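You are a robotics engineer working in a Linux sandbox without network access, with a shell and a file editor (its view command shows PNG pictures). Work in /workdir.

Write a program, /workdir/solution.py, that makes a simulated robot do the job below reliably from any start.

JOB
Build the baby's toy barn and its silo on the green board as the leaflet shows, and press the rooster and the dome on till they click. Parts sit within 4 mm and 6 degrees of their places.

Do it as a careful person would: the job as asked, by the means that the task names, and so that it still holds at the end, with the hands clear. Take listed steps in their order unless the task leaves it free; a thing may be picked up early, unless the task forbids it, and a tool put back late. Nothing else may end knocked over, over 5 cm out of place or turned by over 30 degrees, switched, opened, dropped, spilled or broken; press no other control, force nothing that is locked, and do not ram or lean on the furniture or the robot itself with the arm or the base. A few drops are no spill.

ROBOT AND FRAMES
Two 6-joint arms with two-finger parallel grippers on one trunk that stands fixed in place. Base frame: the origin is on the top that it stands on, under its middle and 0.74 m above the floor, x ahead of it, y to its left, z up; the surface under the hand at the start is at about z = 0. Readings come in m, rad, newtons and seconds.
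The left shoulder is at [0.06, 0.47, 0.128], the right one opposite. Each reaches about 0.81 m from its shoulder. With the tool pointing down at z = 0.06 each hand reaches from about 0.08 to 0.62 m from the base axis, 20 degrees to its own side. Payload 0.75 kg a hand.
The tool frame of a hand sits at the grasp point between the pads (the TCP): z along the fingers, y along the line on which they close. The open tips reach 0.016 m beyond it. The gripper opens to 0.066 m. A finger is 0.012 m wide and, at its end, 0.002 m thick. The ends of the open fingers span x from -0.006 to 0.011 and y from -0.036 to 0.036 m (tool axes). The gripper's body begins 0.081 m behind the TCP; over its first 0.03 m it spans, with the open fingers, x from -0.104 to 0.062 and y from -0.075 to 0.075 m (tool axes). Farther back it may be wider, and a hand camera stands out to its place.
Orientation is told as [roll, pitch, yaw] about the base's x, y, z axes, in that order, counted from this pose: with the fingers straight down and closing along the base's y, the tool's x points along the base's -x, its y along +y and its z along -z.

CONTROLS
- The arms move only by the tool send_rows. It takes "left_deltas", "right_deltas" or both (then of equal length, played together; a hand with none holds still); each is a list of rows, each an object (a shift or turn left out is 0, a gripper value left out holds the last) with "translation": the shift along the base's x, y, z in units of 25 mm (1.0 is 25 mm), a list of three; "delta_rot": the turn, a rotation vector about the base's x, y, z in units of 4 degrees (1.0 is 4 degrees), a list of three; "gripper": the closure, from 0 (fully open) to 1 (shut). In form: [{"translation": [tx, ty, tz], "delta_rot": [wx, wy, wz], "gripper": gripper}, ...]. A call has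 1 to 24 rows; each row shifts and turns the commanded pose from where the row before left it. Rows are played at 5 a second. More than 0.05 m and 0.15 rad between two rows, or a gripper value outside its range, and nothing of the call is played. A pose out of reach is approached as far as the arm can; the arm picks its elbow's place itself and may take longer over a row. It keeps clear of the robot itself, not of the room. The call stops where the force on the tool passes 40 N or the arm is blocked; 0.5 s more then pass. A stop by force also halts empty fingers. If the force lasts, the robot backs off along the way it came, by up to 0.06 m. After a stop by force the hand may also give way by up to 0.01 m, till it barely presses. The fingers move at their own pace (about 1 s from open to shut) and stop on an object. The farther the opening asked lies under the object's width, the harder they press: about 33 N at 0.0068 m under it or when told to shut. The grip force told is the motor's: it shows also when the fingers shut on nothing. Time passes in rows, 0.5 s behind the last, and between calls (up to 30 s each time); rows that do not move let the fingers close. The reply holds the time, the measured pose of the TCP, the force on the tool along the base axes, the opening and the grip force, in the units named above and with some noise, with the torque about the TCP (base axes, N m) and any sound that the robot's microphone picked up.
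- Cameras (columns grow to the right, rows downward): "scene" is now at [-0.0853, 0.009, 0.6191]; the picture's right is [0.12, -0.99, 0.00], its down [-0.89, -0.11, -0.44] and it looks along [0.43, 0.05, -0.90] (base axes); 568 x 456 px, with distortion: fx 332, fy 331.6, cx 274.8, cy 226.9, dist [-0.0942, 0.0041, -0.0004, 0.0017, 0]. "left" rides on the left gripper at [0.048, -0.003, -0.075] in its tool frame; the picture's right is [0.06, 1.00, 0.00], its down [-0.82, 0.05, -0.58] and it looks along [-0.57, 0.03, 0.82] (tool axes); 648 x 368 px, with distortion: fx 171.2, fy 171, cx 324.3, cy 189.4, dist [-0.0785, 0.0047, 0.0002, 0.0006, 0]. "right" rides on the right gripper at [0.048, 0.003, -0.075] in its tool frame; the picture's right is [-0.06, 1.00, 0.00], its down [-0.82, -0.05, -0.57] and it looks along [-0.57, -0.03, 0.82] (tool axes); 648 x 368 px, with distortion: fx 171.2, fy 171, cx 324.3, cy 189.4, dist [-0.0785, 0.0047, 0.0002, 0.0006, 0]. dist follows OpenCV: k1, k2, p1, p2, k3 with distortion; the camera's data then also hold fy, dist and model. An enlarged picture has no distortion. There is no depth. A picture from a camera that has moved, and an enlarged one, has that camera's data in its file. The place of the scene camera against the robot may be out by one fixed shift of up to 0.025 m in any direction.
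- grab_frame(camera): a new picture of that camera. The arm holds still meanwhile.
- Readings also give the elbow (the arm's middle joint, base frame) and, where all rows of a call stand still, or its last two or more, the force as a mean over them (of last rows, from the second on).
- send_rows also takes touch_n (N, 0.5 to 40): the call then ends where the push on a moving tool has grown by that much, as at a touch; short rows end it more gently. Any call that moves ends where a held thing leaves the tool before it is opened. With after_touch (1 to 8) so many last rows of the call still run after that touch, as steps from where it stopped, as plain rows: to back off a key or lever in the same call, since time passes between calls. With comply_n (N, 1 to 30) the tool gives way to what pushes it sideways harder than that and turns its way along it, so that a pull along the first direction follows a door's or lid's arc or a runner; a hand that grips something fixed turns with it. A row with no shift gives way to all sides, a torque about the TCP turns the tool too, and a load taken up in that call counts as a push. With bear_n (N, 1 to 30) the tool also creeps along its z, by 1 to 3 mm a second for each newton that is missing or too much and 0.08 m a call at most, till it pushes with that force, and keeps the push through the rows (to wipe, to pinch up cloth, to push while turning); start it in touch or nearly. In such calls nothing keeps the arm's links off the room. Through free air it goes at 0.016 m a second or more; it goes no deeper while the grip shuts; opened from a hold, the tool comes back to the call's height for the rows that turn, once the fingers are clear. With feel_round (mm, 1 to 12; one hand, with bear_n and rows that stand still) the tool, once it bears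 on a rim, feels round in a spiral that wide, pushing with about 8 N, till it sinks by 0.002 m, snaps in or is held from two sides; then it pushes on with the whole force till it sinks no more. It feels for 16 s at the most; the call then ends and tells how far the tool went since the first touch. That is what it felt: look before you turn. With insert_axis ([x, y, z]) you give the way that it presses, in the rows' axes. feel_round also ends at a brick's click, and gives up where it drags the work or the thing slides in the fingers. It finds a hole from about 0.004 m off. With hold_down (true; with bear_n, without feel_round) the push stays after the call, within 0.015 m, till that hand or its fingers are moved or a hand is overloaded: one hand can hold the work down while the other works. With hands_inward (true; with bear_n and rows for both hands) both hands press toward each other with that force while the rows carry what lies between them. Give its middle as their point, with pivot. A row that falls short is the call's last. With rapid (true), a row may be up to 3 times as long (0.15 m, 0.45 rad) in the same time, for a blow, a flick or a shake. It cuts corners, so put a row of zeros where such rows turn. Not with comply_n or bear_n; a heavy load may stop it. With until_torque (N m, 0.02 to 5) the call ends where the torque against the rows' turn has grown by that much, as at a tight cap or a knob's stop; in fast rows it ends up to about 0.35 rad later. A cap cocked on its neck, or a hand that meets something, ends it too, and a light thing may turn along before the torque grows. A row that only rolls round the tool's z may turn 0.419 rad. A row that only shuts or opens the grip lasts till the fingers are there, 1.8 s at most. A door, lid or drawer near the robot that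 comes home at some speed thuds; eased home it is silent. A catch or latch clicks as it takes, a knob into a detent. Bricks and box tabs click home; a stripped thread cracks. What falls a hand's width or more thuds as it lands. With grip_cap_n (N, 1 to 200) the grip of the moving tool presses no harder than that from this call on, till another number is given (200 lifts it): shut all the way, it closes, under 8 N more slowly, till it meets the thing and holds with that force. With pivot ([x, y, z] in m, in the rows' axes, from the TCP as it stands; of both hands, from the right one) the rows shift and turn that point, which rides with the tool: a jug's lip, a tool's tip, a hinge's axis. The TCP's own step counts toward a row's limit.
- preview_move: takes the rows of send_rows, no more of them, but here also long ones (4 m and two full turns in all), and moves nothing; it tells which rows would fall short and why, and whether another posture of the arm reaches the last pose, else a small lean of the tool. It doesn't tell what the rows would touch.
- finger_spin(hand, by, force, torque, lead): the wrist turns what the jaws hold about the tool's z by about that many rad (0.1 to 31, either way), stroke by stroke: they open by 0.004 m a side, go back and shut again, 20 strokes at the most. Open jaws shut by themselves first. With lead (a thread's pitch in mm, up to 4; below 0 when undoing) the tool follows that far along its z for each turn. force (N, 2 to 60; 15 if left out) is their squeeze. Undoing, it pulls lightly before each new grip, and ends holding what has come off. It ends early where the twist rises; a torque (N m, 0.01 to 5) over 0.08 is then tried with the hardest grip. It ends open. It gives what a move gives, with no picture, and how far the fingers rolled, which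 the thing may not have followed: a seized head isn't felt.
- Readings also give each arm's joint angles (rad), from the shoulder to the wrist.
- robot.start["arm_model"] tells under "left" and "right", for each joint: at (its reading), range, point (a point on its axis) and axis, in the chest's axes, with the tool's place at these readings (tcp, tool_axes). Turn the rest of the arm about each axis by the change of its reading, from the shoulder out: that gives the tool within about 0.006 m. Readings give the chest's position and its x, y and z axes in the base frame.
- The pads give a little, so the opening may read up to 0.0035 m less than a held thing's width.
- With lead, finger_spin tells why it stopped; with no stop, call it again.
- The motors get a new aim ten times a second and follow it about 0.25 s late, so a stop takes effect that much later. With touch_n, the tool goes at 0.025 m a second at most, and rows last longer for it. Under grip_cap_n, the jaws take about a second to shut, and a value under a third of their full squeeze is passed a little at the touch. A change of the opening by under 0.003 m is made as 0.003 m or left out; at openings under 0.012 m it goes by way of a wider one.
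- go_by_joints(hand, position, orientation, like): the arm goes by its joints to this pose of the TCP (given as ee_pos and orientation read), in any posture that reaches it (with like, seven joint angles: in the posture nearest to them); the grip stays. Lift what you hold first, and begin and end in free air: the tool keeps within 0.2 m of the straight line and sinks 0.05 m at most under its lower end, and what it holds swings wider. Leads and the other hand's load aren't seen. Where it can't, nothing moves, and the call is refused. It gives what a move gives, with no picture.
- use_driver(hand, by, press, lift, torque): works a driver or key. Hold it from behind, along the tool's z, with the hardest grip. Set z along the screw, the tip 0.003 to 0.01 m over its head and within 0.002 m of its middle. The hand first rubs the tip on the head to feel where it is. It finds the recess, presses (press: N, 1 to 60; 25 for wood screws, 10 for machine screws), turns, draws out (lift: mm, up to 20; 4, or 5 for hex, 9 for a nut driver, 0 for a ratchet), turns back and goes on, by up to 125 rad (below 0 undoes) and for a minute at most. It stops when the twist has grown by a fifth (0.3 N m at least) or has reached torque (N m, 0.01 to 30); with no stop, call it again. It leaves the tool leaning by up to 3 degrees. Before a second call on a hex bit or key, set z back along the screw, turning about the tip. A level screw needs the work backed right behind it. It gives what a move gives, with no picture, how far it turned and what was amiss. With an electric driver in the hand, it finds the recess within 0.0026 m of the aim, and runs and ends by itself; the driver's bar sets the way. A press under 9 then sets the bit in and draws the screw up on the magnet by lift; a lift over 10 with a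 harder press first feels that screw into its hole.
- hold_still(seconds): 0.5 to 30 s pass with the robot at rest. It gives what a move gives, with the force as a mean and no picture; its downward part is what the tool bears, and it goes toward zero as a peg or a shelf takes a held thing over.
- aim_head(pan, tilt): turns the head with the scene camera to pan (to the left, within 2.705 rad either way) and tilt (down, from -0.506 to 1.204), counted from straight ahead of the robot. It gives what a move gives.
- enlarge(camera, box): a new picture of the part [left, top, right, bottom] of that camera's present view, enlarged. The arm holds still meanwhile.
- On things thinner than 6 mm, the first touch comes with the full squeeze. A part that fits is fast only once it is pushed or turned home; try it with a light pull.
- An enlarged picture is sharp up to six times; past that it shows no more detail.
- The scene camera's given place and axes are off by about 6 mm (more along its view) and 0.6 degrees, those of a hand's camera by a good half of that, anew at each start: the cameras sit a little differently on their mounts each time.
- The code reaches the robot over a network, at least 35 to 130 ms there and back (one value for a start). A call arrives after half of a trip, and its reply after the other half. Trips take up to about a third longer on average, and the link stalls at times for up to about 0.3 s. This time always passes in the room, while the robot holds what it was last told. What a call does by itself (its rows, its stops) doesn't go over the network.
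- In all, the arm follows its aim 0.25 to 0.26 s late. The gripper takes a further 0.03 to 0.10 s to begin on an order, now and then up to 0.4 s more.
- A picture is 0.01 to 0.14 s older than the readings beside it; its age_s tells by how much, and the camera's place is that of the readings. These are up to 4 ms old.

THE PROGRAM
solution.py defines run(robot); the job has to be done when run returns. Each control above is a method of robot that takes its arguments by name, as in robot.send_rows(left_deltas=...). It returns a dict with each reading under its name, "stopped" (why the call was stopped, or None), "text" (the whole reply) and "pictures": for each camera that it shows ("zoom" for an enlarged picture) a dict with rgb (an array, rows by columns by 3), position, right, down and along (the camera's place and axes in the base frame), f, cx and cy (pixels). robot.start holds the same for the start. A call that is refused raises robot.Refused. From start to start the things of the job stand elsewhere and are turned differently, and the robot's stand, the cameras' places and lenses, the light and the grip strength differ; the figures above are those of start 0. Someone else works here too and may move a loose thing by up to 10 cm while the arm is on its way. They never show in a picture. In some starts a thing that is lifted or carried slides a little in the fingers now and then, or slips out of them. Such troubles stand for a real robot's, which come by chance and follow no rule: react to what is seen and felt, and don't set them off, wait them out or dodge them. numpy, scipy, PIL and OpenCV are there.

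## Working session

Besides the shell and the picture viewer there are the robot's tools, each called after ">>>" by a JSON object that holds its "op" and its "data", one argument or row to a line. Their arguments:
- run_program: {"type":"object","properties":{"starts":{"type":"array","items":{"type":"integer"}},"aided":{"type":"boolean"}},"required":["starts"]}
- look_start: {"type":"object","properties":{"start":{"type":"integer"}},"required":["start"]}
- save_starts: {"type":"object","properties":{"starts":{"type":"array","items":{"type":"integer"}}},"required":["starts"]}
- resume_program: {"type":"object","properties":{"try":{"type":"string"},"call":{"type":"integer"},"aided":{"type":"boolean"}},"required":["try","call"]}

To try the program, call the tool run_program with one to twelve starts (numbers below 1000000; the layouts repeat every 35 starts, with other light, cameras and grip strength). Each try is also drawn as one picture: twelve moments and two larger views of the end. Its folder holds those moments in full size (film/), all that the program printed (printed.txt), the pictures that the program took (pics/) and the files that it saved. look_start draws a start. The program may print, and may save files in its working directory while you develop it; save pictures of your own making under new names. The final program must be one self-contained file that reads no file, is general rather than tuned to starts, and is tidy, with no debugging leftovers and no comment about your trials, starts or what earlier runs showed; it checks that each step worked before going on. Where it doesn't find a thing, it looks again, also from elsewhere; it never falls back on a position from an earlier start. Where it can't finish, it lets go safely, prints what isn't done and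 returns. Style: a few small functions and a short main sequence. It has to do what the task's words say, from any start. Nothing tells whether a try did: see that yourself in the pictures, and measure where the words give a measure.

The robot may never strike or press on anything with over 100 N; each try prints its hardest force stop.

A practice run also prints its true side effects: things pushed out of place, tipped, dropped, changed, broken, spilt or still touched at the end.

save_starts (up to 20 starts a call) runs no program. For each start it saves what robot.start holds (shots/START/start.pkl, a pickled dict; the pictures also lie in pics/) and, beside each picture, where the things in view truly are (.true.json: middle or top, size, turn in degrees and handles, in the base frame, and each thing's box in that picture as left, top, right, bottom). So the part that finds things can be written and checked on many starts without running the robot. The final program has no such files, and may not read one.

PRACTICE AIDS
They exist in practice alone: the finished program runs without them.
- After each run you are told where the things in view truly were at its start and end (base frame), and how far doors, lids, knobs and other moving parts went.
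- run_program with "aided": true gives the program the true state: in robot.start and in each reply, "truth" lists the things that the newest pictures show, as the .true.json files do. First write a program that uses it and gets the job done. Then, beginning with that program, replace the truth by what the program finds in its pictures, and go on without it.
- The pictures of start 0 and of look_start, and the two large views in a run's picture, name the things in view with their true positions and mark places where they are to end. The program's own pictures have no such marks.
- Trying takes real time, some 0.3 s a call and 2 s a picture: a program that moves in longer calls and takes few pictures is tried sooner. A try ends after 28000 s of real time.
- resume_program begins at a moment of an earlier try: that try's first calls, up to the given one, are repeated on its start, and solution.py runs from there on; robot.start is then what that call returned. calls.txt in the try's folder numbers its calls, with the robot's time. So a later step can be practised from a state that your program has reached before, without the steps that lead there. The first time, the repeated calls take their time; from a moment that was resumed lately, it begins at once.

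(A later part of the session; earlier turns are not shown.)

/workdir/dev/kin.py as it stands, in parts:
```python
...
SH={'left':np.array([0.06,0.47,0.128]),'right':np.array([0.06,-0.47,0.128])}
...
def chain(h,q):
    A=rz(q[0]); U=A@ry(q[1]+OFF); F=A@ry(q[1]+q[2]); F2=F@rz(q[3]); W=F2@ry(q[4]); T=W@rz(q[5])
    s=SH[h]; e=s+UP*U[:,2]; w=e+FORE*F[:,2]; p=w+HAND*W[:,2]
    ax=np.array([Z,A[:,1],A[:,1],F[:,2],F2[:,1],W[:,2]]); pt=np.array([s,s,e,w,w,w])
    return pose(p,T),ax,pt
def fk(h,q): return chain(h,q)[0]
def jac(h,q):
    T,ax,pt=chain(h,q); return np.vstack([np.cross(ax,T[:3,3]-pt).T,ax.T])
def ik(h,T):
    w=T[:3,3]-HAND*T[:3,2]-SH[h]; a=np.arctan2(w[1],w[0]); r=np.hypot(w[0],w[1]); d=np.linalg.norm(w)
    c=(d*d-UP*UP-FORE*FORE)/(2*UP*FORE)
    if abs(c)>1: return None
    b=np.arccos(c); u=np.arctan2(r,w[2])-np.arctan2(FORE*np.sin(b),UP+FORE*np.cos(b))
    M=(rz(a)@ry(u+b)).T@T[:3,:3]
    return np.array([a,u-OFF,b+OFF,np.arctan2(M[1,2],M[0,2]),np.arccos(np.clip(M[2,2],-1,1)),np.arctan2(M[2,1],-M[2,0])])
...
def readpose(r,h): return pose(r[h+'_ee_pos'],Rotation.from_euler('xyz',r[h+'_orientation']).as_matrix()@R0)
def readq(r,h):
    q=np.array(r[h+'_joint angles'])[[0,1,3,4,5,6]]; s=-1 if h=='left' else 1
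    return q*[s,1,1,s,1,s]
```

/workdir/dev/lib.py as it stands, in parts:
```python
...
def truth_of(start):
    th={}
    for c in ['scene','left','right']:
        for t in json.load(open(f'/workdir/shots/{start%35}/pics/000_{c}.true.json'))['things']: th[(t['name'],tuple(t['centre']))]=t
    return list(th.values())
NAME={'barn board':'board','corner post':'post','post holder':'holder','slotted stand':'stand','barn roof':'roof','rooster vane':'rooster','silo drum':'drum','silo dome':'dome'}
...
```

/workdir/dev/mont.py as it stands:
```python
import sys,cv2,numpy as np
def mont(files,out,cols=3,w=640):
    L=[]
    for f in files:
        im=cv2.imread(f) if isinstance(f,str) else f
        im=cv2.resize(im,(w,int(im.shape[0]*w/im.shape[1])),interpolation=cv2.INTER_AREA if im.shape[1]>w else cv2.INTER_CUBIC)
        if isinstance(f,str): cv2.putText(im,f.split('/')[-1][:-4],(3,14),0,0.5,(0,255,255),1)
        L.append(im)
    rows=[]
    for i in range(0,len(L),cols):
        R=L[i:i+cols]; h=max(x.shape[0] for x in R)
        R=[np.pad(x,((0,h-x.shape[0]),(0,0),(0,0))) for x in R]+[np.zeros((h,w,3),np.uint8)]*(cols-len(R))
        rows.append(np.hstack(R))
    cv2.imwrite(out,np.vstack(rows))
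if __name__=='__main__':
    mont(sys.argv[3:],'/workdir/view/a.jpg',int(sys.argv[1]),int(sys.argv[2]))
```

View /workdir/view/a.jpg

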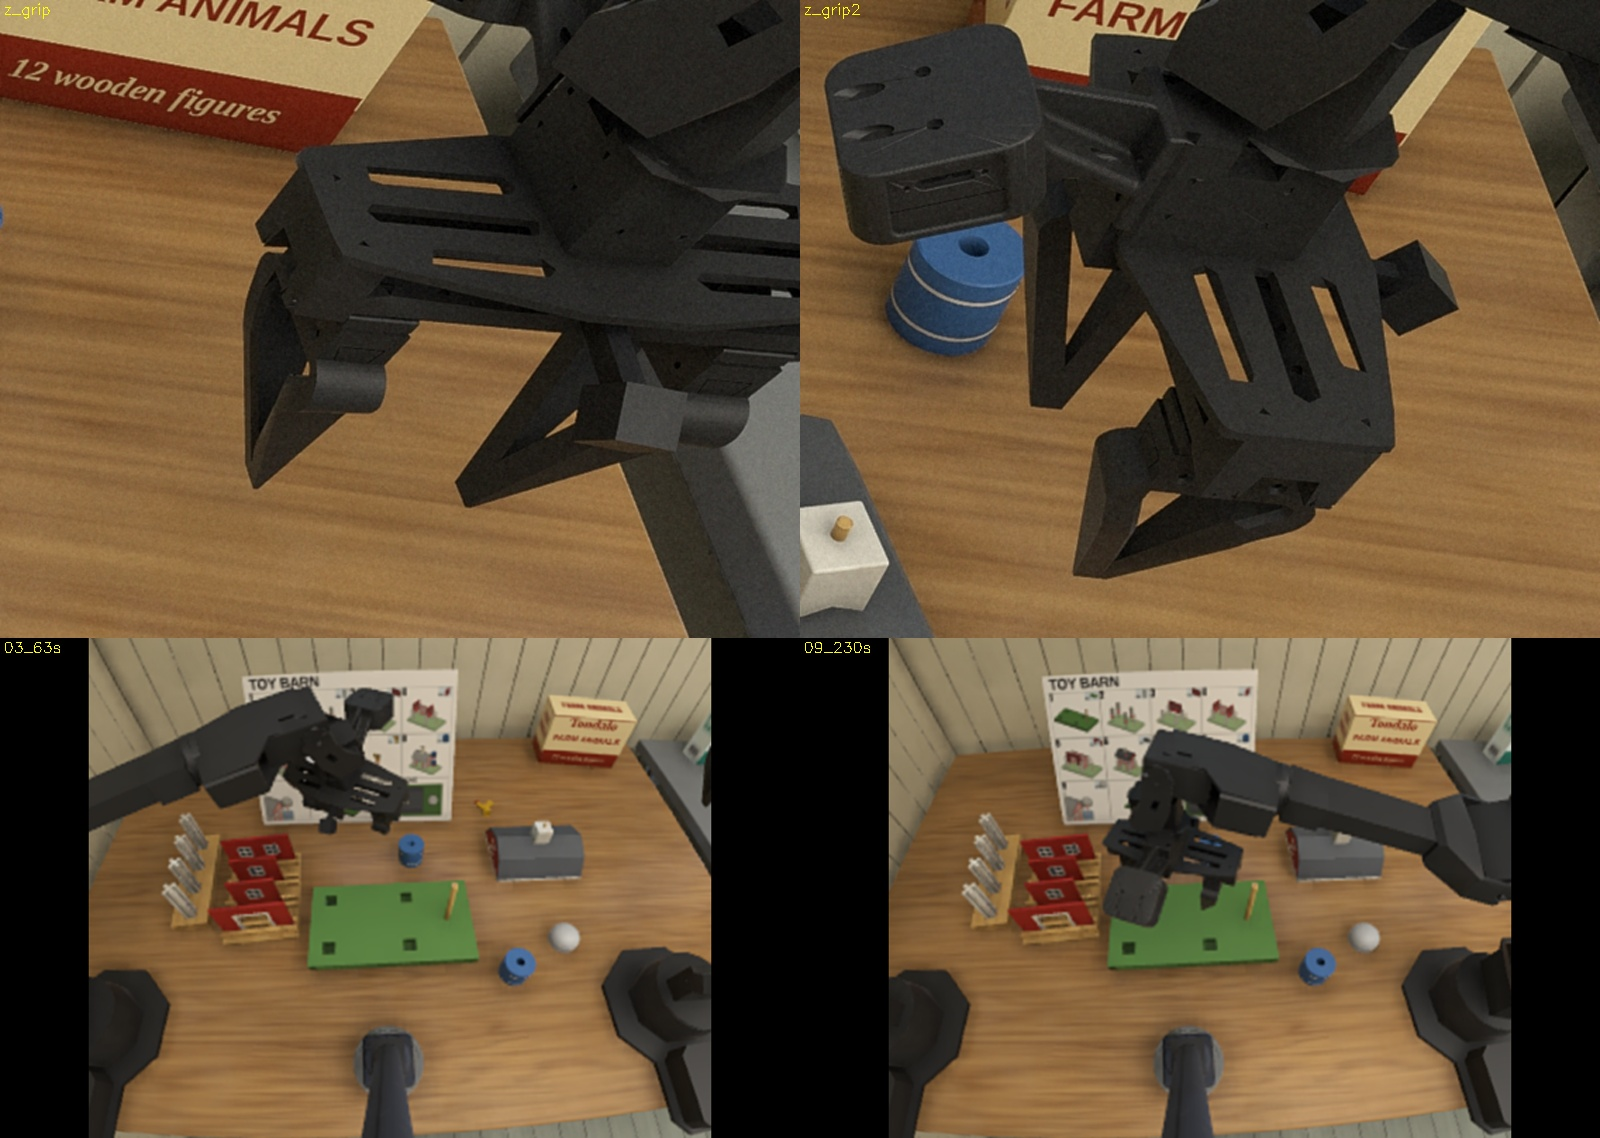

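View /workdir/runs/007_start29/film.png

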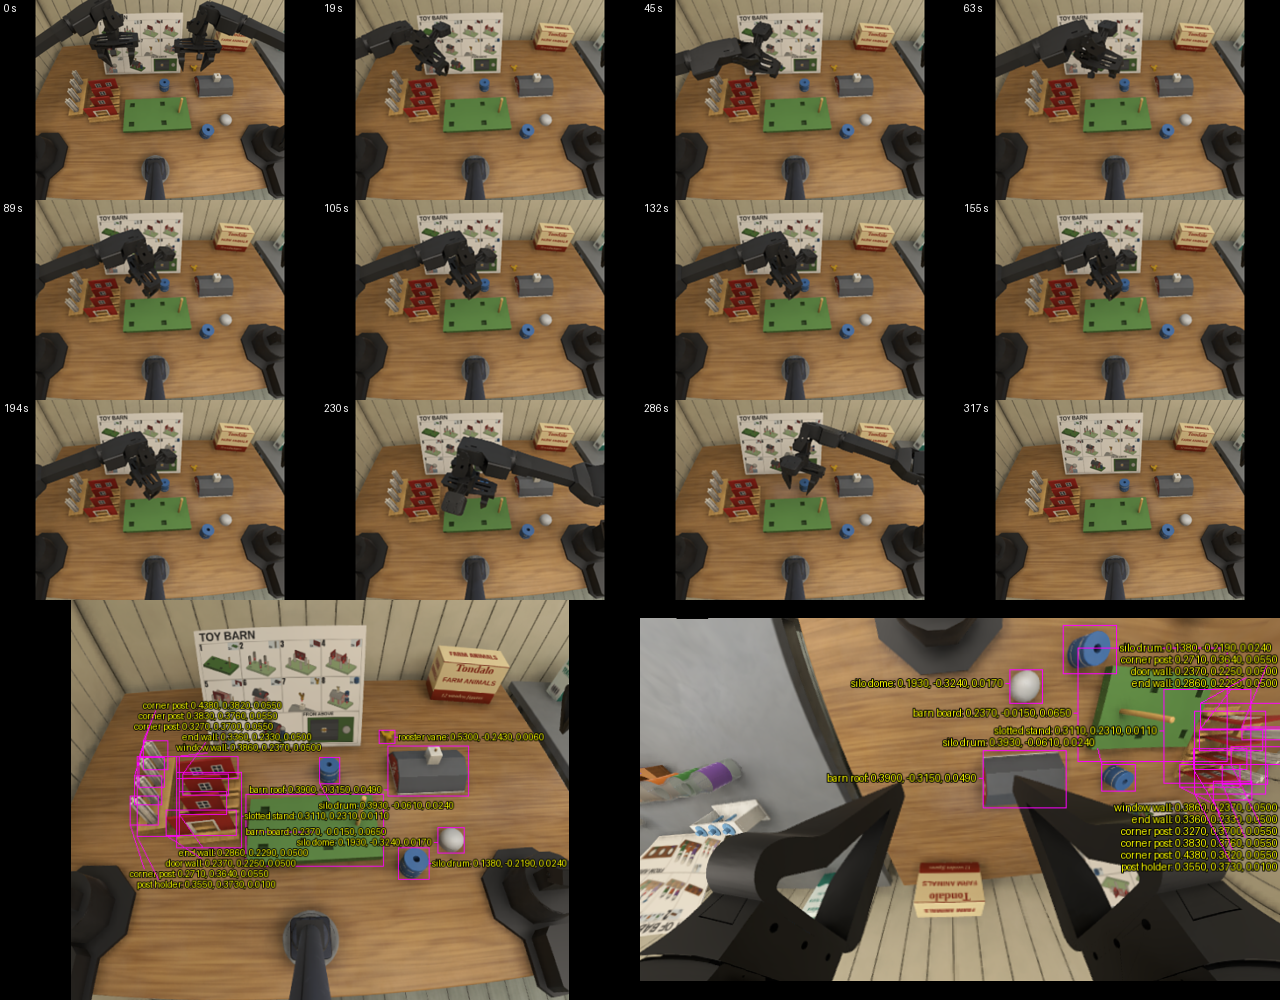

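```bash
cd /workdir; cat > dev/u2.py <<'E'
exec(open('/workdir/dev/lib.py').read())
import collections
names=collections.Counter()
for s in range(35):
    tr=truth_of(s); line=f'{s:2d} '
    for t in tr:
        n=NAME.get(t['name'],t['name'])
        if n not in SHAPES:
            names[n]+=1
            line+=f"| {n[:8]} {t['centre']} {t['size'] if s<2 else ''} {t['yaw']} {t['tilt'] or ''}"
    print(line[:250])
print(names)
for s in range(35):
    tr=truth_of(s); print(s,' '.join(f"{NAME.get(t['name'])}({t['centre'][0]:.2f},{t['centre'][1]:.2f}"+(f",{t['yaw']:.0f},{t['tilt']})" if 'roo' in t['name'] else ')') for t in tr if NAME.get(t['name']) in('roof','rooster','drum','dome')))
E
python3 dev/u2.py
```

```text
 0 
 1 | farm ani [0.725, -0.57, 0.07] [0.2, 0.09, 0.14] -97.0 
 2 
 3 | farm ani [0.725, -0.37, 0.07]  -97.0 
 4 
 5 | barn lea [0.628, 0.128, 0.133]  -90.0 
 6 | barn lea [0.561, -0.007, 0.133]  -80.0 
 7 | farm ani [0.725, -0.37, 0.07]  -97.0 
 8 | barn lea [0.613, 0.011, 0.133]  -89.0 
 9 
10 | barn lea [0.563, 0.054, 0.133]  -95.0 
11 
12 | barn lea [0.649, -0.054, 0.133]  -82.0 
13 | barn lea [0.622, 0.065, 0.133]  -103.0 
14 | barn lea [0.638, -0.037, 0.133]  -85.0 
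15 
16 | barn lea [0.625, -0.16, 0.133]  -91.0 
17 | barn lea [0.646, 0.181, 0.133]  -86.0 
18 | barn lea [0.64, 0.102, 0.133]  -89.0 
19 
20 | barn lea [0.602, -0.021, 0.133]  -86.0 
21 | barn lea [0.614, -0.018, 0.133]  -97.0 
22 | barn lea [0.573, 0.002, 0.133]  -89.0 
23 | barn lea [0.646, 0.025, 0.133]  -86.0 
24 | barn lea [0.635, 0.109, 0.133]  -86.0 
25 
26 | barn lea [0.637, -0.017, 0.133]  -99.0 
27 | barn lea [0.648, 0.083, 0.133]  -91.0 
28 | barn lea [0.575, 0.129, 0.133]  -82.0 
29 | barn lea [0.595, 0.049, 0.133]  -91.0 
30 
31 | barn lea [0.602, -0.042, 0.133]  -87.0 
32 
33 
34 | barn lea [0.619, -0.148, 0.133]  -95.0 
Counter({'barn leaflet': 21, 'farm animals box': 3})
0 roof(0.41,-0.14,-81,0) drum(0.22,-0.15) drum(0.20,-0.39) rooster(0.28,-0.42,-176,100) dome(0.44,-0.33)
1 roof(0.38,-0.39,-94,0) drum(0.22,-0.00) drum(0.18,-0.39) rooster(0.21,-0.49,-166,100) dome(0.56,-0.47)
2 roof(0.44,-0.38,-133,0) drum(0.20,-0.27) drum(0.27,-0.49) rooster(0.36,-0.16,119,100) dome(0.35,-0.58)
3 roof(0.34,-0.16,-162,0) drum(0.16,-0.25) drum(0.55,-0.24) rooster(0.14,-0.09,-177,100) dome(0.30,-0.38)
4 roof(0.37,-0.24,-77,0) drum(0.20,-0.19) drum(0.15,-0.36) rooster(0.23,-0.28,-39,100) dome(0.42,-0.44)
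5 roof(0.43,-0.18,100,0) drum(0.16,-0.00) drum(0.09,-0.18) rooster(0.24,-0.34,-35,100) dome(0.10,-0.32)
6 roof(0.43,-0.37,-127,0) drum(0.24,-0.46) drum(0.04,-0.28) rooster(0.23,-0.37,51,100) dome(0.18,-0.62)
7 roof(0.32,-0.16,-94,0) drum(0.30,-0.38) drum(0.06,-0.15) rooster(0.09,-0.29,-153,100) dome(0.56,-0.30)
8 roof(0.54,-0.36,72,0) drum(0.37,-0.01) drum(0.38,-0.15) rooster(0.32,-0.33,124,100) dome(0.02,-0.26)
9 roof(0.38,-0.33,-89,0) drum(0.23,-0.27) drum(0.23,-0.40) rooster(0.49,-0.13,-13,100) dome(0.41,-0.52)
10 roof(0.49,-0.30,16,0) drum(0.18,-0.17) drum(0.07,-0.32) rooster(0.32,-0.40,126,100) dome(0.22,-0.32)
11 roof(0.34,-0.18,-99,0) drum(0.11,-0.25) drum(0.32,-0.38) rooster(0.22,-0.20,2,100) dome(0.48,-0.29)
12 roof(0.56,-0.45,0,0) drum(0.34,-0.38) drum(0.44,-0.05) rooster(0.40,-0.59,150,100) dome(0.23,-0.45)
13 roof(0.44,-0.33,-174,0) drum(0.37,-0.19) drum(0.16,-0.31) rooster(0.28,-0.35,-54,100) dome(0.27,-0.14)
14 roof(0.41,-0.39,97,0) drum(0.14,-0.09) drum(0.25,-0.53) rooster(0.26,-0.45,-67,100) dome(0.39,-0.54)
15 roof(0.36,-0.19,-9,0) drum(0.15,-0.32) drum(0.50,-0.36) rooster(0.30,-0.37,92,100) dome(0.14,-0.06)
16 roof(0.34,-0.36,83,0) drum(0.06,-0.31) drum(0.20,-0.41) rooster(0.22,-0.29,103,100) dome(0.30,-0.54)
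17 roof(0.45,-0.34,140,0) drum(0.38,-0.08) drum(0.14,-0.18) rooster(0.27,-0.33,102,100) dome(0.13,-0.31)
18 roof(0.37,-0.28,-91,0) drum(0.52,-0.41) drum(0.46,-0.09) rooster(0.22,-0.39,-125,100) dome(0.41,-0.51)
19 roof(0.41,-0.11,-13,0) drum(0.23,-0.11) drum(0.39,-0.42) rooster(0.08,-0.27,-8,100) dome(0.56,-0.13)
20 roof(0.39,-0.24,-93,0) drum(0.23,-0.21) drum(0.17,-0.32) rooster(0.31,-0.52,118,100) dome(0.30,-0.37)
21 roof(0.37,-0.30,-77,0) drum(0.43,-0.05) drum(0.21,-0.22) rooster(0.20,-0.46,-180,100) dome(0.42,-0.50)
22 roof(0.46,-0.39,-45,0) drum(0.39,-0.55) drum(0.27,-0.44) rooster(0.31,-0.31,157,100) dome(0.20,-0.56)
23 roof(0.38,-0.27,-90,0) drum(0.26,-0.27) drum(0.46,-0.10) rooster(0.24,-0.42,144,100) dome(0.56,-0.30)
24 roof(0.42,-0.18,-88,0) drum(0.42,-0.34) drum(0.46,0.05) rooster(0.17,-0.35,-170,100) dome(0.28,-0.24)
25 roof(0.39,-0.36,-96,0) drum(0.20,-0.55) drum(0.28,-0.56) rooster(0.22,-0.37,115,100) dome(0.48,-0.54)
26 roof(0.46,-0.43,160,0) drum(0.26,-0.42) drum(0.10,-0.25) rooster(0.14,-0.60,18,100) dome(0.40,-0.58)
27 roof(0.37,-0.19,-83,0) drum(0.45,0.04) drum(0.06,-0.30) rooster(0.22,-0.36,76,100) dome(0.41,-0.36)
28 roof(0.54,-0.27,-97,0) drum(0.20,-0.26) drum(0.41,-0.40) rooster(0.11,-0.06,65,100) dome(0.06,-0.29)
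29 roof(0.39,-0.32,-90,0) drum(0.14,-0.22) drum(0.39,-0.06) rooster(0.53,-0.24,92,100) dome(0.19,-0.32)
30 roof(0.53,-0.30,1,0) drum(0.09,-0.15) drum(0.28,-0.52) rooster(0.20,-0.24,80,100) dome(0.14,-0.36)
31 roof(0.40,-0.24,-90,0) drum(0.17,-0.29) drum(0.21,-0.55) rooster(0.31,-0.51,93,100) dome(0.31,-0.38)
32 roof(0.38,-0.17,-87,0) drum(0.41,0.15) drum(0.25,-0.25) rooster(0.52,-0.23,95,100) dome(0.22,-0.08)
33 roof(0.40,-0.30,-90,0) drum(0.27,-0.47) drum(0.27,-0.35) rooster(0.29,-0.25,104,100) dome(0.44,-0.50)
34 roof(0.36,-0.48,1,0) drum(0.20,-0.41) drum(0.34,-0.17) rooster(0.29,-0.34,-139,100) dome(0.52,-0.46)
```

View /workdir/view/leaf.png

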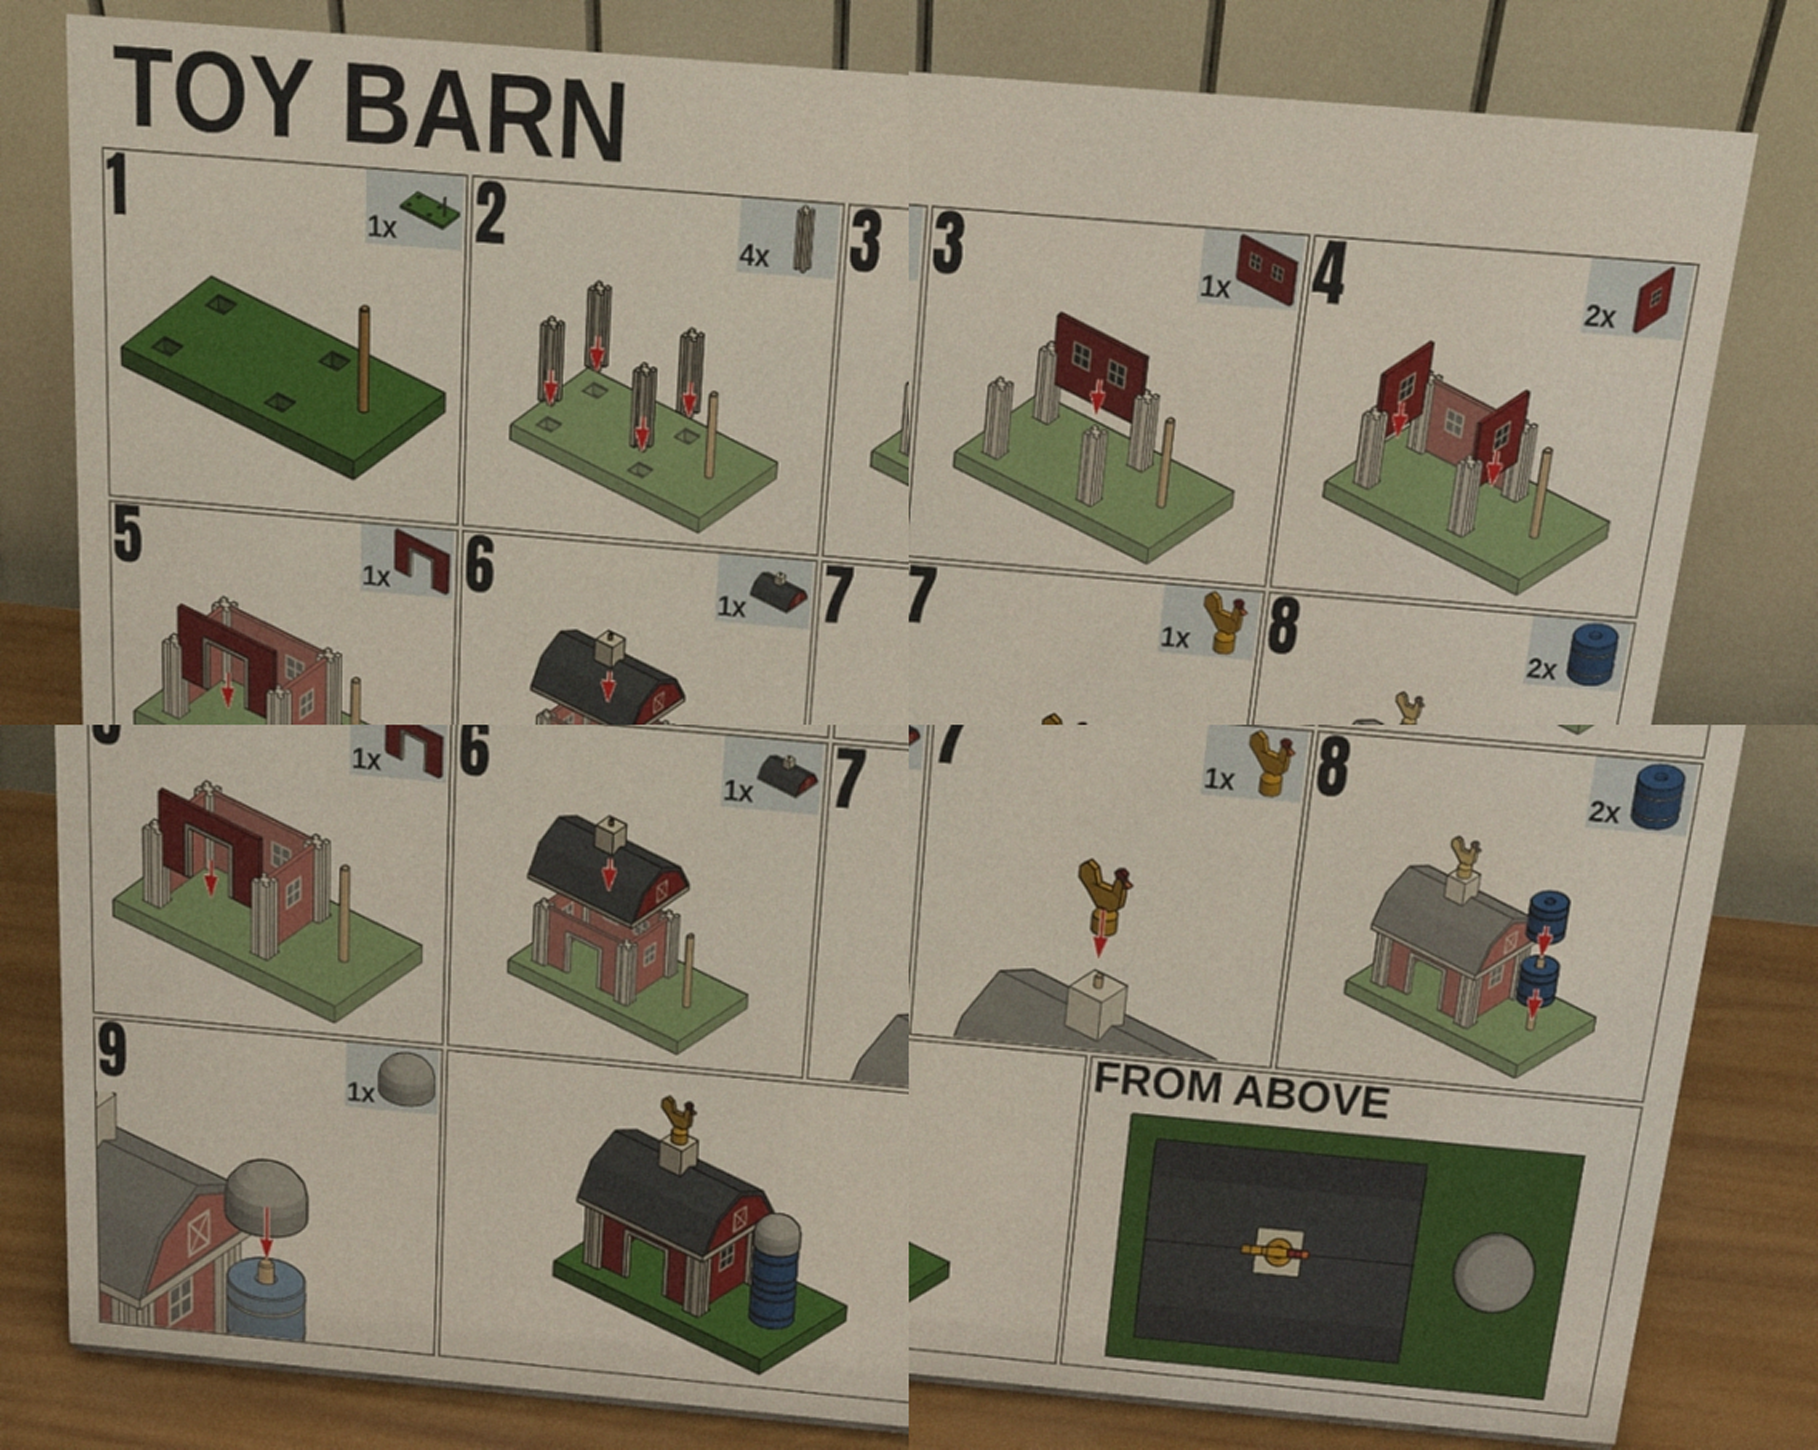

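```bash
cd /workdir; cat > dev/u3.py <<'E'
exec(open('/workdir/dev/lib.py').read()); exec(open('/workdir/dev/kin.py').read())
log=pickle.load(open('/workdir/runs/007_start29/log.pkl','rb'))
prev={}
R={'left':[],'right':[]}
for e in log:
    if e['kind'] not in('move','sync'): continue
    h=e['h']; qc=ik(h,e['cmd']); qr=ik(h,readpose(e['r'],h))
    if h in prev and abs(qc-prev[h]).max()>0.1:
        T,ax,pt=chain(h,qr); r=lambda p:np.hypot(*(p-SH[h])[:2])
        R[h].append(np.r_[(qc-qr)*1000,qc-prev[h],r(pt[3]),r(T[:3,3]),qr])
    prev[h]=qc
for h in R:
    A=np.array(R[h]); print(h)
    for j in range(6):
        for s in(1,-1):
            m=A[:,6+j]*s>0.05
            c=np.polyfit(A[m,12],A[m,j],1); print(j,s,m.sum(),'mean %.1f sd %.1f'%(A[m,j].mean(),A[m,j].std()),'slope/0.1m %.1f res %.1f'%(c[0]/10,(A[m,j]-np.polyval(c,A[m,12])).std()))
E
python3 dev/u3.py; cat runs/008_start29/printed.txt | head -70; cat dev/x_fric.py
```

```text
left
0 1 9 mean 4.3 sd 2.2 slope/0.1m -1.6 res 1.7
0 -1 15 mean -2.0 sd 1.2 slope/0.1m -1.1 res 1.0
1 1 16 mean -2.6 sd 2.7 slope/0.1m -1.4 res 2.6
1 -1 10 mean -33.2 sd 7.4 slope/0.1m -12.3 res 2.4
2 1 11 mean -1.6 sd 3.7 slope/0.1m 2.8 res 3.2
2 -1 13 mean -12.6 sd 4.4 slope/0.1m -1.1 res 4.4
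3 1 11 mean 3.8 sd 2.9 slope/0.1m -2.3 res 2.7
3 -1 12 mean -4.2 sd 2.4 slope/0.1m -1.7 res 2.3
4 1 11 mean 4.3 sd 2.7 slope/0.1m -0.8 res 2.7
4 -1 15 mean -5.1 sd 3.3 slope/0.1m -3.3 res 3.0
5 1 13 mean 3.9 sd 2.9 slope/0.1m 0.1 res 2.9
5 -1 14 mean -6.5 sd 2.1 slope/0.1m 0.9 res 2.0
right
0 1 11 mean 0.9 sd 1.9 slope/0.1m -1.1 res 1.7
0 -1 10 mean -3.8 sd 2.9 slope/0.1m 2.7 res 1.7
1 1 13 mean -3.9 sd 1.8 slope/0.1m 0.1 res 1.8
1 -1 11 mean -35.4 sd 7.5 slope/0.1m -9.4 res 2.7
2 1 14 mean 1.0 sd 3.1 slope/0.1m 0.3 res 3.1
2 -1 11 mean -15.2 sd 4.4 slope/0.1m -6.6 res 3.8
3 1 10 mean 2.3 sd 3.5 slope/0.1m -1.8 res 3.5
3 -1 12 mean -3.1 sd 1.9 slope/0.1m 0.1 res 1.9
4 1 14 mean 5.6 sd 4.3 slope/0.1m 1.3 res 4.1
4 -1 11 mean -5.0 sd 3.1 slope/0.1m 1.2 res 3.0
5 1 15 mean 4.0 sd 2.6 slope/0.1m 0.1 res 2.6
5 -1 12 mean -4.0 sd 2.6 slope/0.1m 1.0 res 2.5
q [-92.7  13.9 148.9   0.  151.4 -57.8]
fast [-7.1  0.7  0.1 -0.8 -4.9 -7.1] tip mm [-1.7 -2.9 -0.3] F [-0.3  1.2  1.6]
fast [ 1.7 -3.6  0.5 -1.4 -0.2  1.7] tip mm [0.2 0.2 1.3] F [-0.4 -1.3  2. ]
fast [ 1.2  3.  -2.1  0.  -1.   3.1] tip mm [ 0.9 -0.4 -0.6] F [-0.3 -0.5  1.7]
fast [ 0.1 -3.4  5.2 -2.8 -1.2  0.2] tip mm [-1.3  0.5 -0.2] F [-1.6  0.4  1. ]
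fast [ 0.4  2.1 -0.2  1.7  2.7  0.3] tip mm [ 0.1  1.  -0.8] F [-1.1  0.6  1.4]
lag [ 3.7  1.2 -3.7  3.3  4.6  1.8]
slow [-6.2 -0.8  2.3 -0.6 -4.4 -6.2] tip mm [-1.8 -2.  -0.4] F [ 0.2 -0.8  2.1]
slow [ 3.4 -0.6 -0.6 -2.8  1.7  3.5] tip mm [0.3 0.6 0.4] F [ 0.5 -0.7  1.7]
slow [ 1.3  2.9 -1.6 -0.5  3.1 -0.7] tip mm [ 0.1  0.6 -0.7] F [-1.5  0.6 -0.1]
slow [-2.7 -0.7 -0.1  0.8 -2.3  0.1] tip mm [-0.3 -1.1  0.3] F [-0.2 -0.3  1.6]
slow [ 1.8 -1.   1.   2.8 -0.6  1.5] tip mm [1.1 1.  0.1] F [ 0.2 -0.5  1.5]
lag [ 2.5  0.1 -1.1  0.3  2.4  1.8]
wait [ 1.9  0.6  1.5  2.5 -0.5  1.7] tip mm [ 1.   1.1 -0.7] F [-0.1  1.1  1.4]
wait [2.  1.8 1.3 2.3 0.8 1.8] tip mm [ 0.8  1.4 -1.1] F [-1.2  0.9  1. ]
wait [ 1.9  1.3  2.6  2.3 -0.   1.7] tip mm [ 0.7  1.5 -1.3] F [-0.8  1.4  0.2]
fast [-1.3 -3.  -1.4 -4.2 -2.  -1.1] tip mm [-0.8 -1.8  1.6] F [ 0.5 -0.6  1.4]
park [ 0.2 -0.6  0.8 -4.7  1.5  0.4] tip mm [-1.4 -0.2  0. ] F [-0.1 -0.1  0. ]
park [ 0.2 -0.6  0.8 -4.7  1.5  0.4] tip mm [-1.4 -0.2  0. ] F [-0.4  0.   0.3]
park [-0.5 -1.5  2.  -3.6 -0.5 -0.4] tip mm [-1.2 -0.4  0. ] F [-1.4  0.4  0. ]
shoulder [-1.   0.6  0.9 -3.3 -0.8 -0.9] tip mm [-1.1 -0.8 -0.5] F [-1.8  4.  -1.2]
shoulder [-0.4  1.3  2.  -3.4 -1.2 -0.2] tip mm [-1.1 -0.5 -1.1] F [-2.2  4.4 -0.9]
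shoulder [-1.   1.9  2.8 -3.1 -2.  -0.6] tip mm [-1.2 -0.5 -1.6] F [-1.9  3.4 -0.9]
dither [-0.7 21.5  6.7  1.1  1.1 -0.6] tip mm [ -1.5   2.1 -10.6] F [ 0.6 -0.2 -1.5]
dither [-2.6 -0.  -1.  -1.1  2.7 -2.6] tip mm [-1.4 -0.4  0.3] F [ 0.4 -0.4  0.6]
dither [ 1.8 -5.1 -0.8  0.7 -4.3 -0.3] tip mm [ 1.6 -0.6  2.3] F [ 0.6 -0.7 -0.5]
dither [ 0.4 -5.1  0.1  0.   5.   2.3] tip mm [-0.7  1.2  2. ] F [-1.9  3.  -2. ]
dither [ 0.7 -1.9  2.9 -2.8 -4.   0.8] tip mm [-0.2 -0.5 -0.1] F [-1.4  2.4 -1.6]
lag [ 0.3 -9.4 -7.9  2.1 -0.5  0.3]
wait [ 0.2 -2.   0.3 -1.7  0.6  0.2] tip mm [-0.5 -0.1  0.7] F [-3.8  4.7 -2.9]
wait [ 0.2 -1.5 -1.  -1.7  1.4  0.3] tip mm [-0.4 -0.2  0.9] F [-4.   3.9 -2.2]
mount [  485.1   -31.2  -755.9 10000. ] [-0.5 -1.7 -1.4]
mount [  485.1   -32.7  -755.9 10000. ] [-1.3 -1.   3.6]
q [-128.4   54.8   95.6   30.   120.5  -63.2]
Traceback (most recent call last):
  File "solution.py", line 230, in run
    x=play([q+lag-back*s for s in prof],name); show(name,x); lag-=x[0]-q
  File "solution.py", line 207, in play
    r=robot.send_rows(**{h+'_deltas':rows[i:i+24]})
Refused: row 1 steps farther than a row can; nothing moved
import pickle
def run(robot):
    np.set_printoptions(precision=1,suppress=True,linewidth=200)
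    log=[]; rng=np.random.default_rng(1); h='left'
    cmd={h:readpose(robot.start,h) for h in SH}
    def play(Qs,tag=''):
        rows=[]
        for q in Qs:
            T=fk(h,q); d=gap(T,cmd[h]); cmd[h]=T
            rows.append({'translation':(d[:3]/0.025).tolist(),'delta_rot':(d[3:]/DEG/4).tolist()})
        for i in range(0,len(rows),24):
            r=robot.send_rows(**{h+'_deltas':rows[i:i+24]})
            if r['stopped']: print('STOP',r['stopped'])
        log.append(dict(tag=tag,Qs=Qs,r={k:v for k,v in r.items() if k not in('pictures','truth','text')}))
        return ik(h,readpose(r,h)),r
    def goq(q):
        q0=ik(h,cmd[h]); n=1
        while True:
            Qs=[q0+(q-q0)*k/n for k in range(n+1)]; Ts=[fk(h,x) for x in Qs]
            G=np.array([gap(b,a) for a,b in zip(Ts,Ts[1:])])
            if np.linalg.norm(G[:,:3],axis=1).max()<0.04 and np.linalg.norm(G[:,3:],axis=1).max()<0.14: break
            n+=1
        return play(Qs[1:],'go')
    T=pose((0.25,0.47,0.3),R0); robot.go_by_joints(hand=h,position=T[:3,3].tolist(),orientation=[0,0,0]); cmd[h]=T
    robot.go_by_joints(hand='right',position=[.25,-.47,.3],orientation=[0,0,0])
    for p,yaw,tilt in (((.3,.15,.2),-20,0),((.28,-.08,.2),-40,-30)):
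        q=ik(h,pose(p)@turn(yaw*DEG*Z)@turn(tilt*DEG*Y)@pose(axes=R0)); goq(q); print('q',q*100)
        def show(tag,x,t=None):
            t=q if t is None else t
            print(tag,(x[0]-t)*1000,'tip mm',gap(fk(h,x[0])@pose((0,0,.08)),fk(h,t)@pose((0,0,.08)))[:3]*1000,'F',np.array(x[1][h+'_contact_force']))
        back=np.array([15,60,35,25,25,25])*1e-3
        for name,prof in (('fast',[1,1,0]),('slow',[1,1,.6,.3,.15,0]),):
            lag=np.zeros(6)
            for k in range(5):
                x=play([q+lag-back*s for s in prof],name); show(name,x); lag-=x[0]-q
            print('lag',lag*1000)
        for k in range(3): show('wait',play([q+lag]*4,'wait'))
        x=play([q+lag-back*s for s in [1,1,0]],'fast'); show('fast',x)
        for k in range(3): show('park',play([q+lag-np.array([3,12,5,4,4,4])*1e-3]*4,'park'))
        for k in range(3): show('shoulder',play([q+lag-np.array([3,0,5,4,4,4])*1e-3+np.array([0,1,0,0,0,0])*.008*(k+1)],'sh'),q+np.array([0,1,0,0,0,0])*.008*(k+1))
        lag=np.zeros(6); amp=np.array([12,35,22,18,18,18])*1e-3
        for k in range(5):
            x=play([q+lag+amp*s for s in (-1,.8,-.65,.5,-.4,.3,-.2,.1,0)],'dither'); show('dither',x); lag-=x[0]-q
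        print('lag',lag*1000)
        for k in range(2): show('wait',play([q+lag]*4,'wait'))
        for k in range(2):
            r=robot.hold_still(seconds=.5); pc=robot.grab_frame(camera=h)['pictures'][h]; print('mount',(inverse(readpose(r,h))@np.r_[pc['position'],1])*1e4,(fk(h,readq(r,h))[:3,3]-r[h+'_ee_pos'])*1e4)
    pickle.dump(log,open('log.pkl','wb'))
```

```bash
cd /workdir; cat > dev/u4.py <<'E'
exec(open('/workdir/dev/lib.py').read()); exec(open('/workdir/dev/kin.py').read())
log=pickle.load(open('/workdir/runs/007_start29/log.pkl','rb'))
A=[]
for e in log:
    if 'pic' in e: continue
    h=e['h']; qc=ik(h,e['cmd']); qr=ik(h,readpose(e['r'],h)); w=np.r_[e['r'][h+'_contact_force'],e['r'][h+'_ft_torque']]
    T,ax,pt=chain(h,qr); r=lambda p:np.hypot(*(p-SH[h])[:2])
    A.append(np.r_[qc-qr,jac(h,qr).T@w,r(pt[3]),r(pt[3])-r(pt[2])])
A=np.array(A)
for j in range(6):
    M=np.c_[A[:,j],np.ones(len(A)),A[:,12:14]]; c=np.linalg.lstsq(M,A[:,6+j],rcond=None)[0]; print(j,c,(M@c-A[:,6+j]).std(),A[:,6+j].std())
S=pickle.load(open('/workdir/shots/29/start.pkl','rb')); print(S.keys()); print(S['text'][-1500:]); print({k:(v if k!='rgb' else v.shape) for k,v in S['pictures']['left'].items()})
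e=[e for e in log if 'pic' in e][0]; print({k:v for k,v in e['pic'].items() if k!='rgb'}); print(log[3]['r'])
for s in range(35):
    S=pickle.load(open(f'/workdir/shots/{s}/start.pkl','rb')); print(s,S['head pan, tilt'],S['chest position'],S['left_ee_pos'],S['right_ee_pos'],np.round([(fk(h,readq(S,h))[:3,3]-S[h+'_ee_pos'])*1000 for h in SH],1).ravel(), S['pictures']['scene']['f'],S['pictures']['left']['f'])
E
python3 dev/u4.py
```

```text
0 [-18.91  -0.03  -0.73   1.27] 0.32983606190288145 0.3342808184217385
1 [ 2.51  0.02  1.33 -1.49] 0.5572642750625816 0.5607417519218849
2 [-150.37   -2.22    6.72   -5.19] 0.9524376648366369 1.3241239281588308
3 [-1.68  0.02 -0.19  0.24] 0.12646309721105983 0.12675773231970985
4 [45.81 -2.19  7.01 -3.1 ] 0.8061110311098358 0.8879136230668344
5 [-1.69 -0.02 -0.05  0.12] 0.023298491096411203 0.02459297284134152
dict_keys(['stopped', 'text', 't', 'left_ee_pos', 'left_orientation', 'left_contact_force', 'left_ft_torque', 'left_width', 'left_grip_force', 'left_joint angles', 'left_elbow', 'right_ee_pos', 'right_orientation', 'right_contact_force', 'right_ft_torque', 'right_width', 'right_grip_force', 'right_joint angles', 'right_elbow', 'chest position', 'chest axes', 'head pan, tilt', 'pictures', 'arm_model'])
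t: 0.0
left_ee_pos: [0.3349, 0.116, 0.2411]
left_orientation: [0.01, 0.007, -0.002]
left_contact_force: [-0.4, 0.3, 0.2]
left_ft_torque: [-0.05, -0.03, -0.01]
left_width: 0.0661
left_grip_force: 0.0
left_joint angles: [0.911, 0.335, 0.0, 1.072, 0.0, 1.749, 0.908]
left_elbow: [0.155, 0.348, 0.3919]
right_ee_pos: [0.3206, -0.1501, 0.2174]
right_orientation: [-0.009, 0.007, 0.0]
right_contact_force: [-1.5, -0.2, 0.0]
right_ft_torque: [0.0, -0.01, 0.0]
right_width: 0.0661
right_grip_force: 0.0
right_joint angles: [0.887, 0.188, 0.0, 1.363, 0.0, 1.602, 0.885]
right_elbow: [0.132, -0.381, 0.412]
chest position: [-0.0001, 0.0, 0.128]
chest axes: [[1.0, -0.0002, 0.0], [0.0002, 1.0, 0.0], [0.0, 0.0, 1.0]]
head pan, tilt: [-0.04, 0.99]
{'position': array([0.29, 0.11, 0.32]), 'right': array([-0.06,  1.  ,  0.01]), 'down': array([0.82, 0.04, 0.57]), 'along': array([ 0.57,  0.04, -0.82]), 'f': 171.2, 'cx': 324.3, 'cy': 189.4, 'fy': 171.0, 'dist': array([-0.08,  0.  ,  0.  ,  0.  ,  0.  ]), 'model': 'radial', 'age_s': 0.113, 'rgb': (368, 648, 3)}
{'position': array([0.2 , 0.11, 0.26]), 'right': array([-0.4 ,  0.92,  0.02]), 'down': array([0.75, 0.32, 0.57]), 'along': array([ 0.52,  0.24, -0.82]), 'f': 209.2, 'cx': 324.9, 'cy': 322.9, 'age_s': 0.118}
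{'stopped': None, 't': 7.0, 'left_ee_pos': [0.241, 0.1293, 0.1834], 'left_orientation': [0.019, 0.004, 0.349], 'left_contact_force': [-1.6, 5.0, -1.6], 'left_mean force': [-2.52, 4.63, -1.77], 'left_ft_torque': [0.12, 0.09, -0.02], 'left_width': 0.0661, 'left_grip_force': 0.0, 'left_joint angles': [1.082, 0.11, 0.0, 1.583, 0.002, 1.468, 1.431], 'left_elbow': [0.1032, 0.389, 0.4198], 'right_ee_pos': [0.2531, -0.4695, 0.2967], 'right_orientation': [-0.002, 0.014, -0.003], 'right_contact_force': [3.3, 0.0, 1.9], 'right_mean force': [3.33, 0.55, 1.76], 'right_ft_torque': [0.04, -0.13, 0.0], 'right_width': 0.0661, 'right_grip_force': 0.0, 'right_joint angles': [0.005, -0.508, 0.0, 1.817, -0.002, 1.847, 0.007], 'right_elbow': [-0.0339, -0.47, 0.419], "left joints allow a turn about the tool's z of": [4.363, -1.571], 'chest position': [-0.0001, 0.0, 0.128], 'chest axes': [[1.0, 0.0, 0.0], [0.0, 1.0, 0.0], [0.0, 0.0, 1.0]], 'head pan, tilt': [-0.04, 0.99]}
0 [0.119, 1.121] [0.0001, 0.0002, 0.1281] [0.3695, 0.3492, 0.2601] [0.2897, -0.0159, 0.2171] [-0.3  0.1 -0.3 -0.2  0.1 -0.1] 332.0 171.2
1 [-0.124, 0.949] [-0.0001, -0.0, 0.1279] [0.289, 0.021, 0.217] [0.396, -0.4696, 0.2102] [ 0.1  0.3 -0.6 -0.1 -0.1 -0.4] 291.3 171.2
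2 [-0.11, 1.031] [-0.0, -0.0, 0.128] [0.3749, 0.1862, 0.2192] [0.3073, -0.1757, 0.2592] [ 0.3 -0.   0.3 -0.3  0.2 -0. ] 344.0 171.2
3 [0.161, 0.955] [-0.0, 0.0, 0.1283] [0.2962, 0.3452, 0.3328] [0.3959, -0.4703, 0.2049] [-0.1  0.2  0.1  0.1 -0.1 -0. ] 341.3 171.2
4 [-0.047, 1.087] [0.0, -0.0001, 0.128] [0.3225, 0.1466, 0.2393] [0.3958, -0.4696, 0.2344] [ 0.3  0.3 -0.2 -0.1 -0.1  0. ] 326.9 171.2
5 [0.127, 1.129] [0.0, -0.0, 0.1281] [0.3084, 0.2831, 0.3282] [0.2893, -0.0174, 0.2169] [ 0.2  0.3  0.4 -0.  -0.2 -0.1] 292.2 171.2
6 [-0.248, 1.066] [-0.0, 0.0001, 0.128] [0.3424, 0.0916, 0.2179] [0.3012, -0.1871, 0.2711] [-0.2 -0.1  0.6 -0.4  0.3  0.3] 309.4 171.2
7 [0.188, 0.998] [0.0, -0.0, 0.128] [0.3045, 0.2877, 0.3185] [0.3961, -0.4703, 0.2046] [-0.1 -0.  -0.4  0.  -0.1 -0.4] 326.6 171.2
8 [-0.054, 1.066] [-0.0001, 0.0002, 0.1278] [0.3457, 0.0782, 0.2158] [0.3425, -0.2402, 0.267] [-0.3  0.2 -0.4  0.3 -0.1  0.1] 304.4 171.2
9 [-0.14, 1.044] [0.0001, -0.0001, 0.1278] [0.3661, 0.2036, 0.2188] [0.3184, -0.1557, 0.2182] [-0.3  0.3 -0.3 -0.2 -0.1 -0.1] 292.3 171.2
10 [-0.016, 1.012] [-0.0001, 0.0, 0.1282] [0.321, 0.1498, 0.2183] [0.2739, -0.0956, 0.2729] [-0.1  0.1 -0.1 -0.2 -0.1 -0. ] 302.4 171.2
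11 [0.145, 0.984] [0.0, 0.0, 0.1281] [0.3648, 0.3396, 0.2585] [0.2896, -0.0161, 0.2168] [-0.6 -0.3  0.3 -0.1  0.3  0.2] 297.8 171.2
12 [-0.066, 0.831] [-0.0002, -0.0001, 0.1279] [0.354, 0.032, 0.2194] [0.3167, -0.2734, 0.2976] [-0.7 -0.2 -0.4  0.2 -0.2  0.2] 312.2 171.2
13 [0.201, 0.955] [0.0001, -0.0, 0.1281] [0.3081, 0.2839, 0.3241] [0.2893, -0.0178, 0.2175] [-0.2 -0.   0.1  0.4  0.2 -0. ] 313.4 171.2
14 [-0.166, 0.979] [0.0, -0.0001, 0.128] [0.2868, 0.0433, 0.2641] [0.3147, -0.2764, 0.3103] [-0.3 -0.   0.  -0.2  0.3  0.4] 325.8 171.2
15 [0.215, 1.115] [0.0, 0.0, 0.1282] [0.2961, 0.2962, 0.3188] [0.2891, -0.0203, 0.2164] [-0.1  0.4  0.1 -0.6  0.  -0.6] 334.3 171.2
16 [-0.11, 1.058] [-0.0, 0.0, 0.128] [0.3486, 0.0633, 0.2179] [0.3126, -0.1666, 0.264] [-0.4  0.4 -0.2 -0.2  0.  -0.1] 319.9 171.2
17 [0.056, 1.08] [0.0, 0.0001, 0.128] [0.3619, 0.2102, 0.2189] [0.3397, -0.0985, 0.2177] [-0.1  0.4 -0.4  0.4  0.2 -0.1] 310.2 171.2
18 [-0.035, 1.016] [0.0001, 0.0002, 0.128] [0.3259, 0.1391, 0.2179] [0.3262, -0.1374, 0.219] [-0.1  0.   0.3  0.   0.1 -0.2] 300.1 171.2
19 [0.129, 1.121] [0.0, 0.0001, 0.128] [0.2913, 0.4152, 0.2965] [0.2902, -0.0056, 0.2168] [ 0.3 -0.  -0.  -0.7  0.3  0. ] 321.3 171.2
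20 [-0.03, 1.059] [0.0, 0.0001, 0.1277] [0.3382, 0.1059, 0.2177] [0.3316, -0.124, 0.2179] [ 0.2  0.  -0.3 -0.3  0.2  0.1] 298.3 171.2
21 [-0.014, 1.005] [0.0, 0.0001, 0.1282] [0.3228, 0.1475, 0.2759] [0.3358, -0.1123, 0.2171] [-0.2  0.2  0.4  0.5 -0.1 -0.3] 321.7 171.2
22 [-0.159, 1.045] [0.0, 0.0, 0.1281] [0.3512, 0.0459, 0.2163] [0.3879, -0.2367, 0.219] [-0.3 -0.2 -0.3 -0.1  0.7  0.1] 319.6 171.2
23 [0.005, 1.005] [0.0001, -0.0, 0.1281] [0.3302, 0.1288, 0.2188] [0.3321, -0.1242, 0.2653] [-0.2  0.2 -0.2  0.1  0.1 -0.2] 290.5 171.2
24 [0.108, 0.972] [0.0, -0.0, 0.1279] [0.3204, 0.3176, 0.3293] [0.3475, -0.0703, 0.2159] [-0.4 -0.3 -0.3 -0.5  0.7  0. ] 320.0 171.2
25 [-0.168, 1.131] [0.0, 0.0, 0.1279] [0.2898, 0.0164, 0.2175] [0.3185, -0.3159, 0.3103] [ 0.5  0.  -0.1 -0.3 -0.   0.1] 317.1 171.2
26 [-0.148, 0.934] [0.0001, -0.0002, 0.1278] [0.2898, 0.0155, 0.217] [0.2885, -0.3037, 0.3426] [-0.2 -0.   0.   0.  -0.2 -0.1] 333.0 171.2
27 [0.082, 1.012] [0.0, -0.0001, 0.128] [0.3182, 0.2715, 0.2955] [0.2896, -0.0138, 0.2158] [-0.   0.5  0.1 -0.5  0.4 -0.1] 309.5 171.2
28 [0.12, 1.051] [-0.0001, -0.0, 0.1279] [0.3069, 0.1773, 0.2769] [0.3462, -0.0763, 0.2161] [-0.4 -0.1 -0.5  0.1 -0.   0.4] 297.7 171.2
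29 [-0.04, 0.99] [-0.0001, 0.0, 0.128] [0.3349, 0.116, 0.2411] [0.3206, -0.1501, 0.2174] [-0.3  0.  -0.2 -0.2 -0.3  0.4] 332.6 171.2
30 [-0.044, 0.969] [0.0, -0.0001, 0.128] [0.3542, 0.2227, 0.2188] [0.3288, -0.1315, 0.2182] [ 0.2  0.3  0.1  0.2 -0.2 -0.4] 348.0 171.2
31 [-0.122, 1.159] [0.0, -0.0001, 0.1279] [0.3341, 0.1186, 0.2511] [0.3598, -0.2136, 0.2191] [-0.   0.3  0.2 -0.  -0.3 -0.1] 298.9 171.2
32 [0.29, 1.033] [0.0001, -0.0001, 0.1279] [0.3317, 0.4091, 0.275] [0.3959, -0.4693, 0.2049] [ 0.4 -0.1 -0.1  0.1 -0.3 -0. ] 349.9 171.2
33 [-0.049, 0.915] [0.0001, 0.0001, 0.1281] [0.3242, 0.143, 0.2186] [0.321, -0.1492, 0.2475] [-0.4 -0.  -0.2 -0.   0.1  0.7] 324.1 171.2
34 [-0.082, 1.073] [0.0, -0.0001, 0.1281] [0.3496, 0.059, 0.2392] [0.3085, -0.2835, 0.3359] [ 0.5  0.2  0.1 -0.1  0.3 -0.3] 298.8 171.2
```

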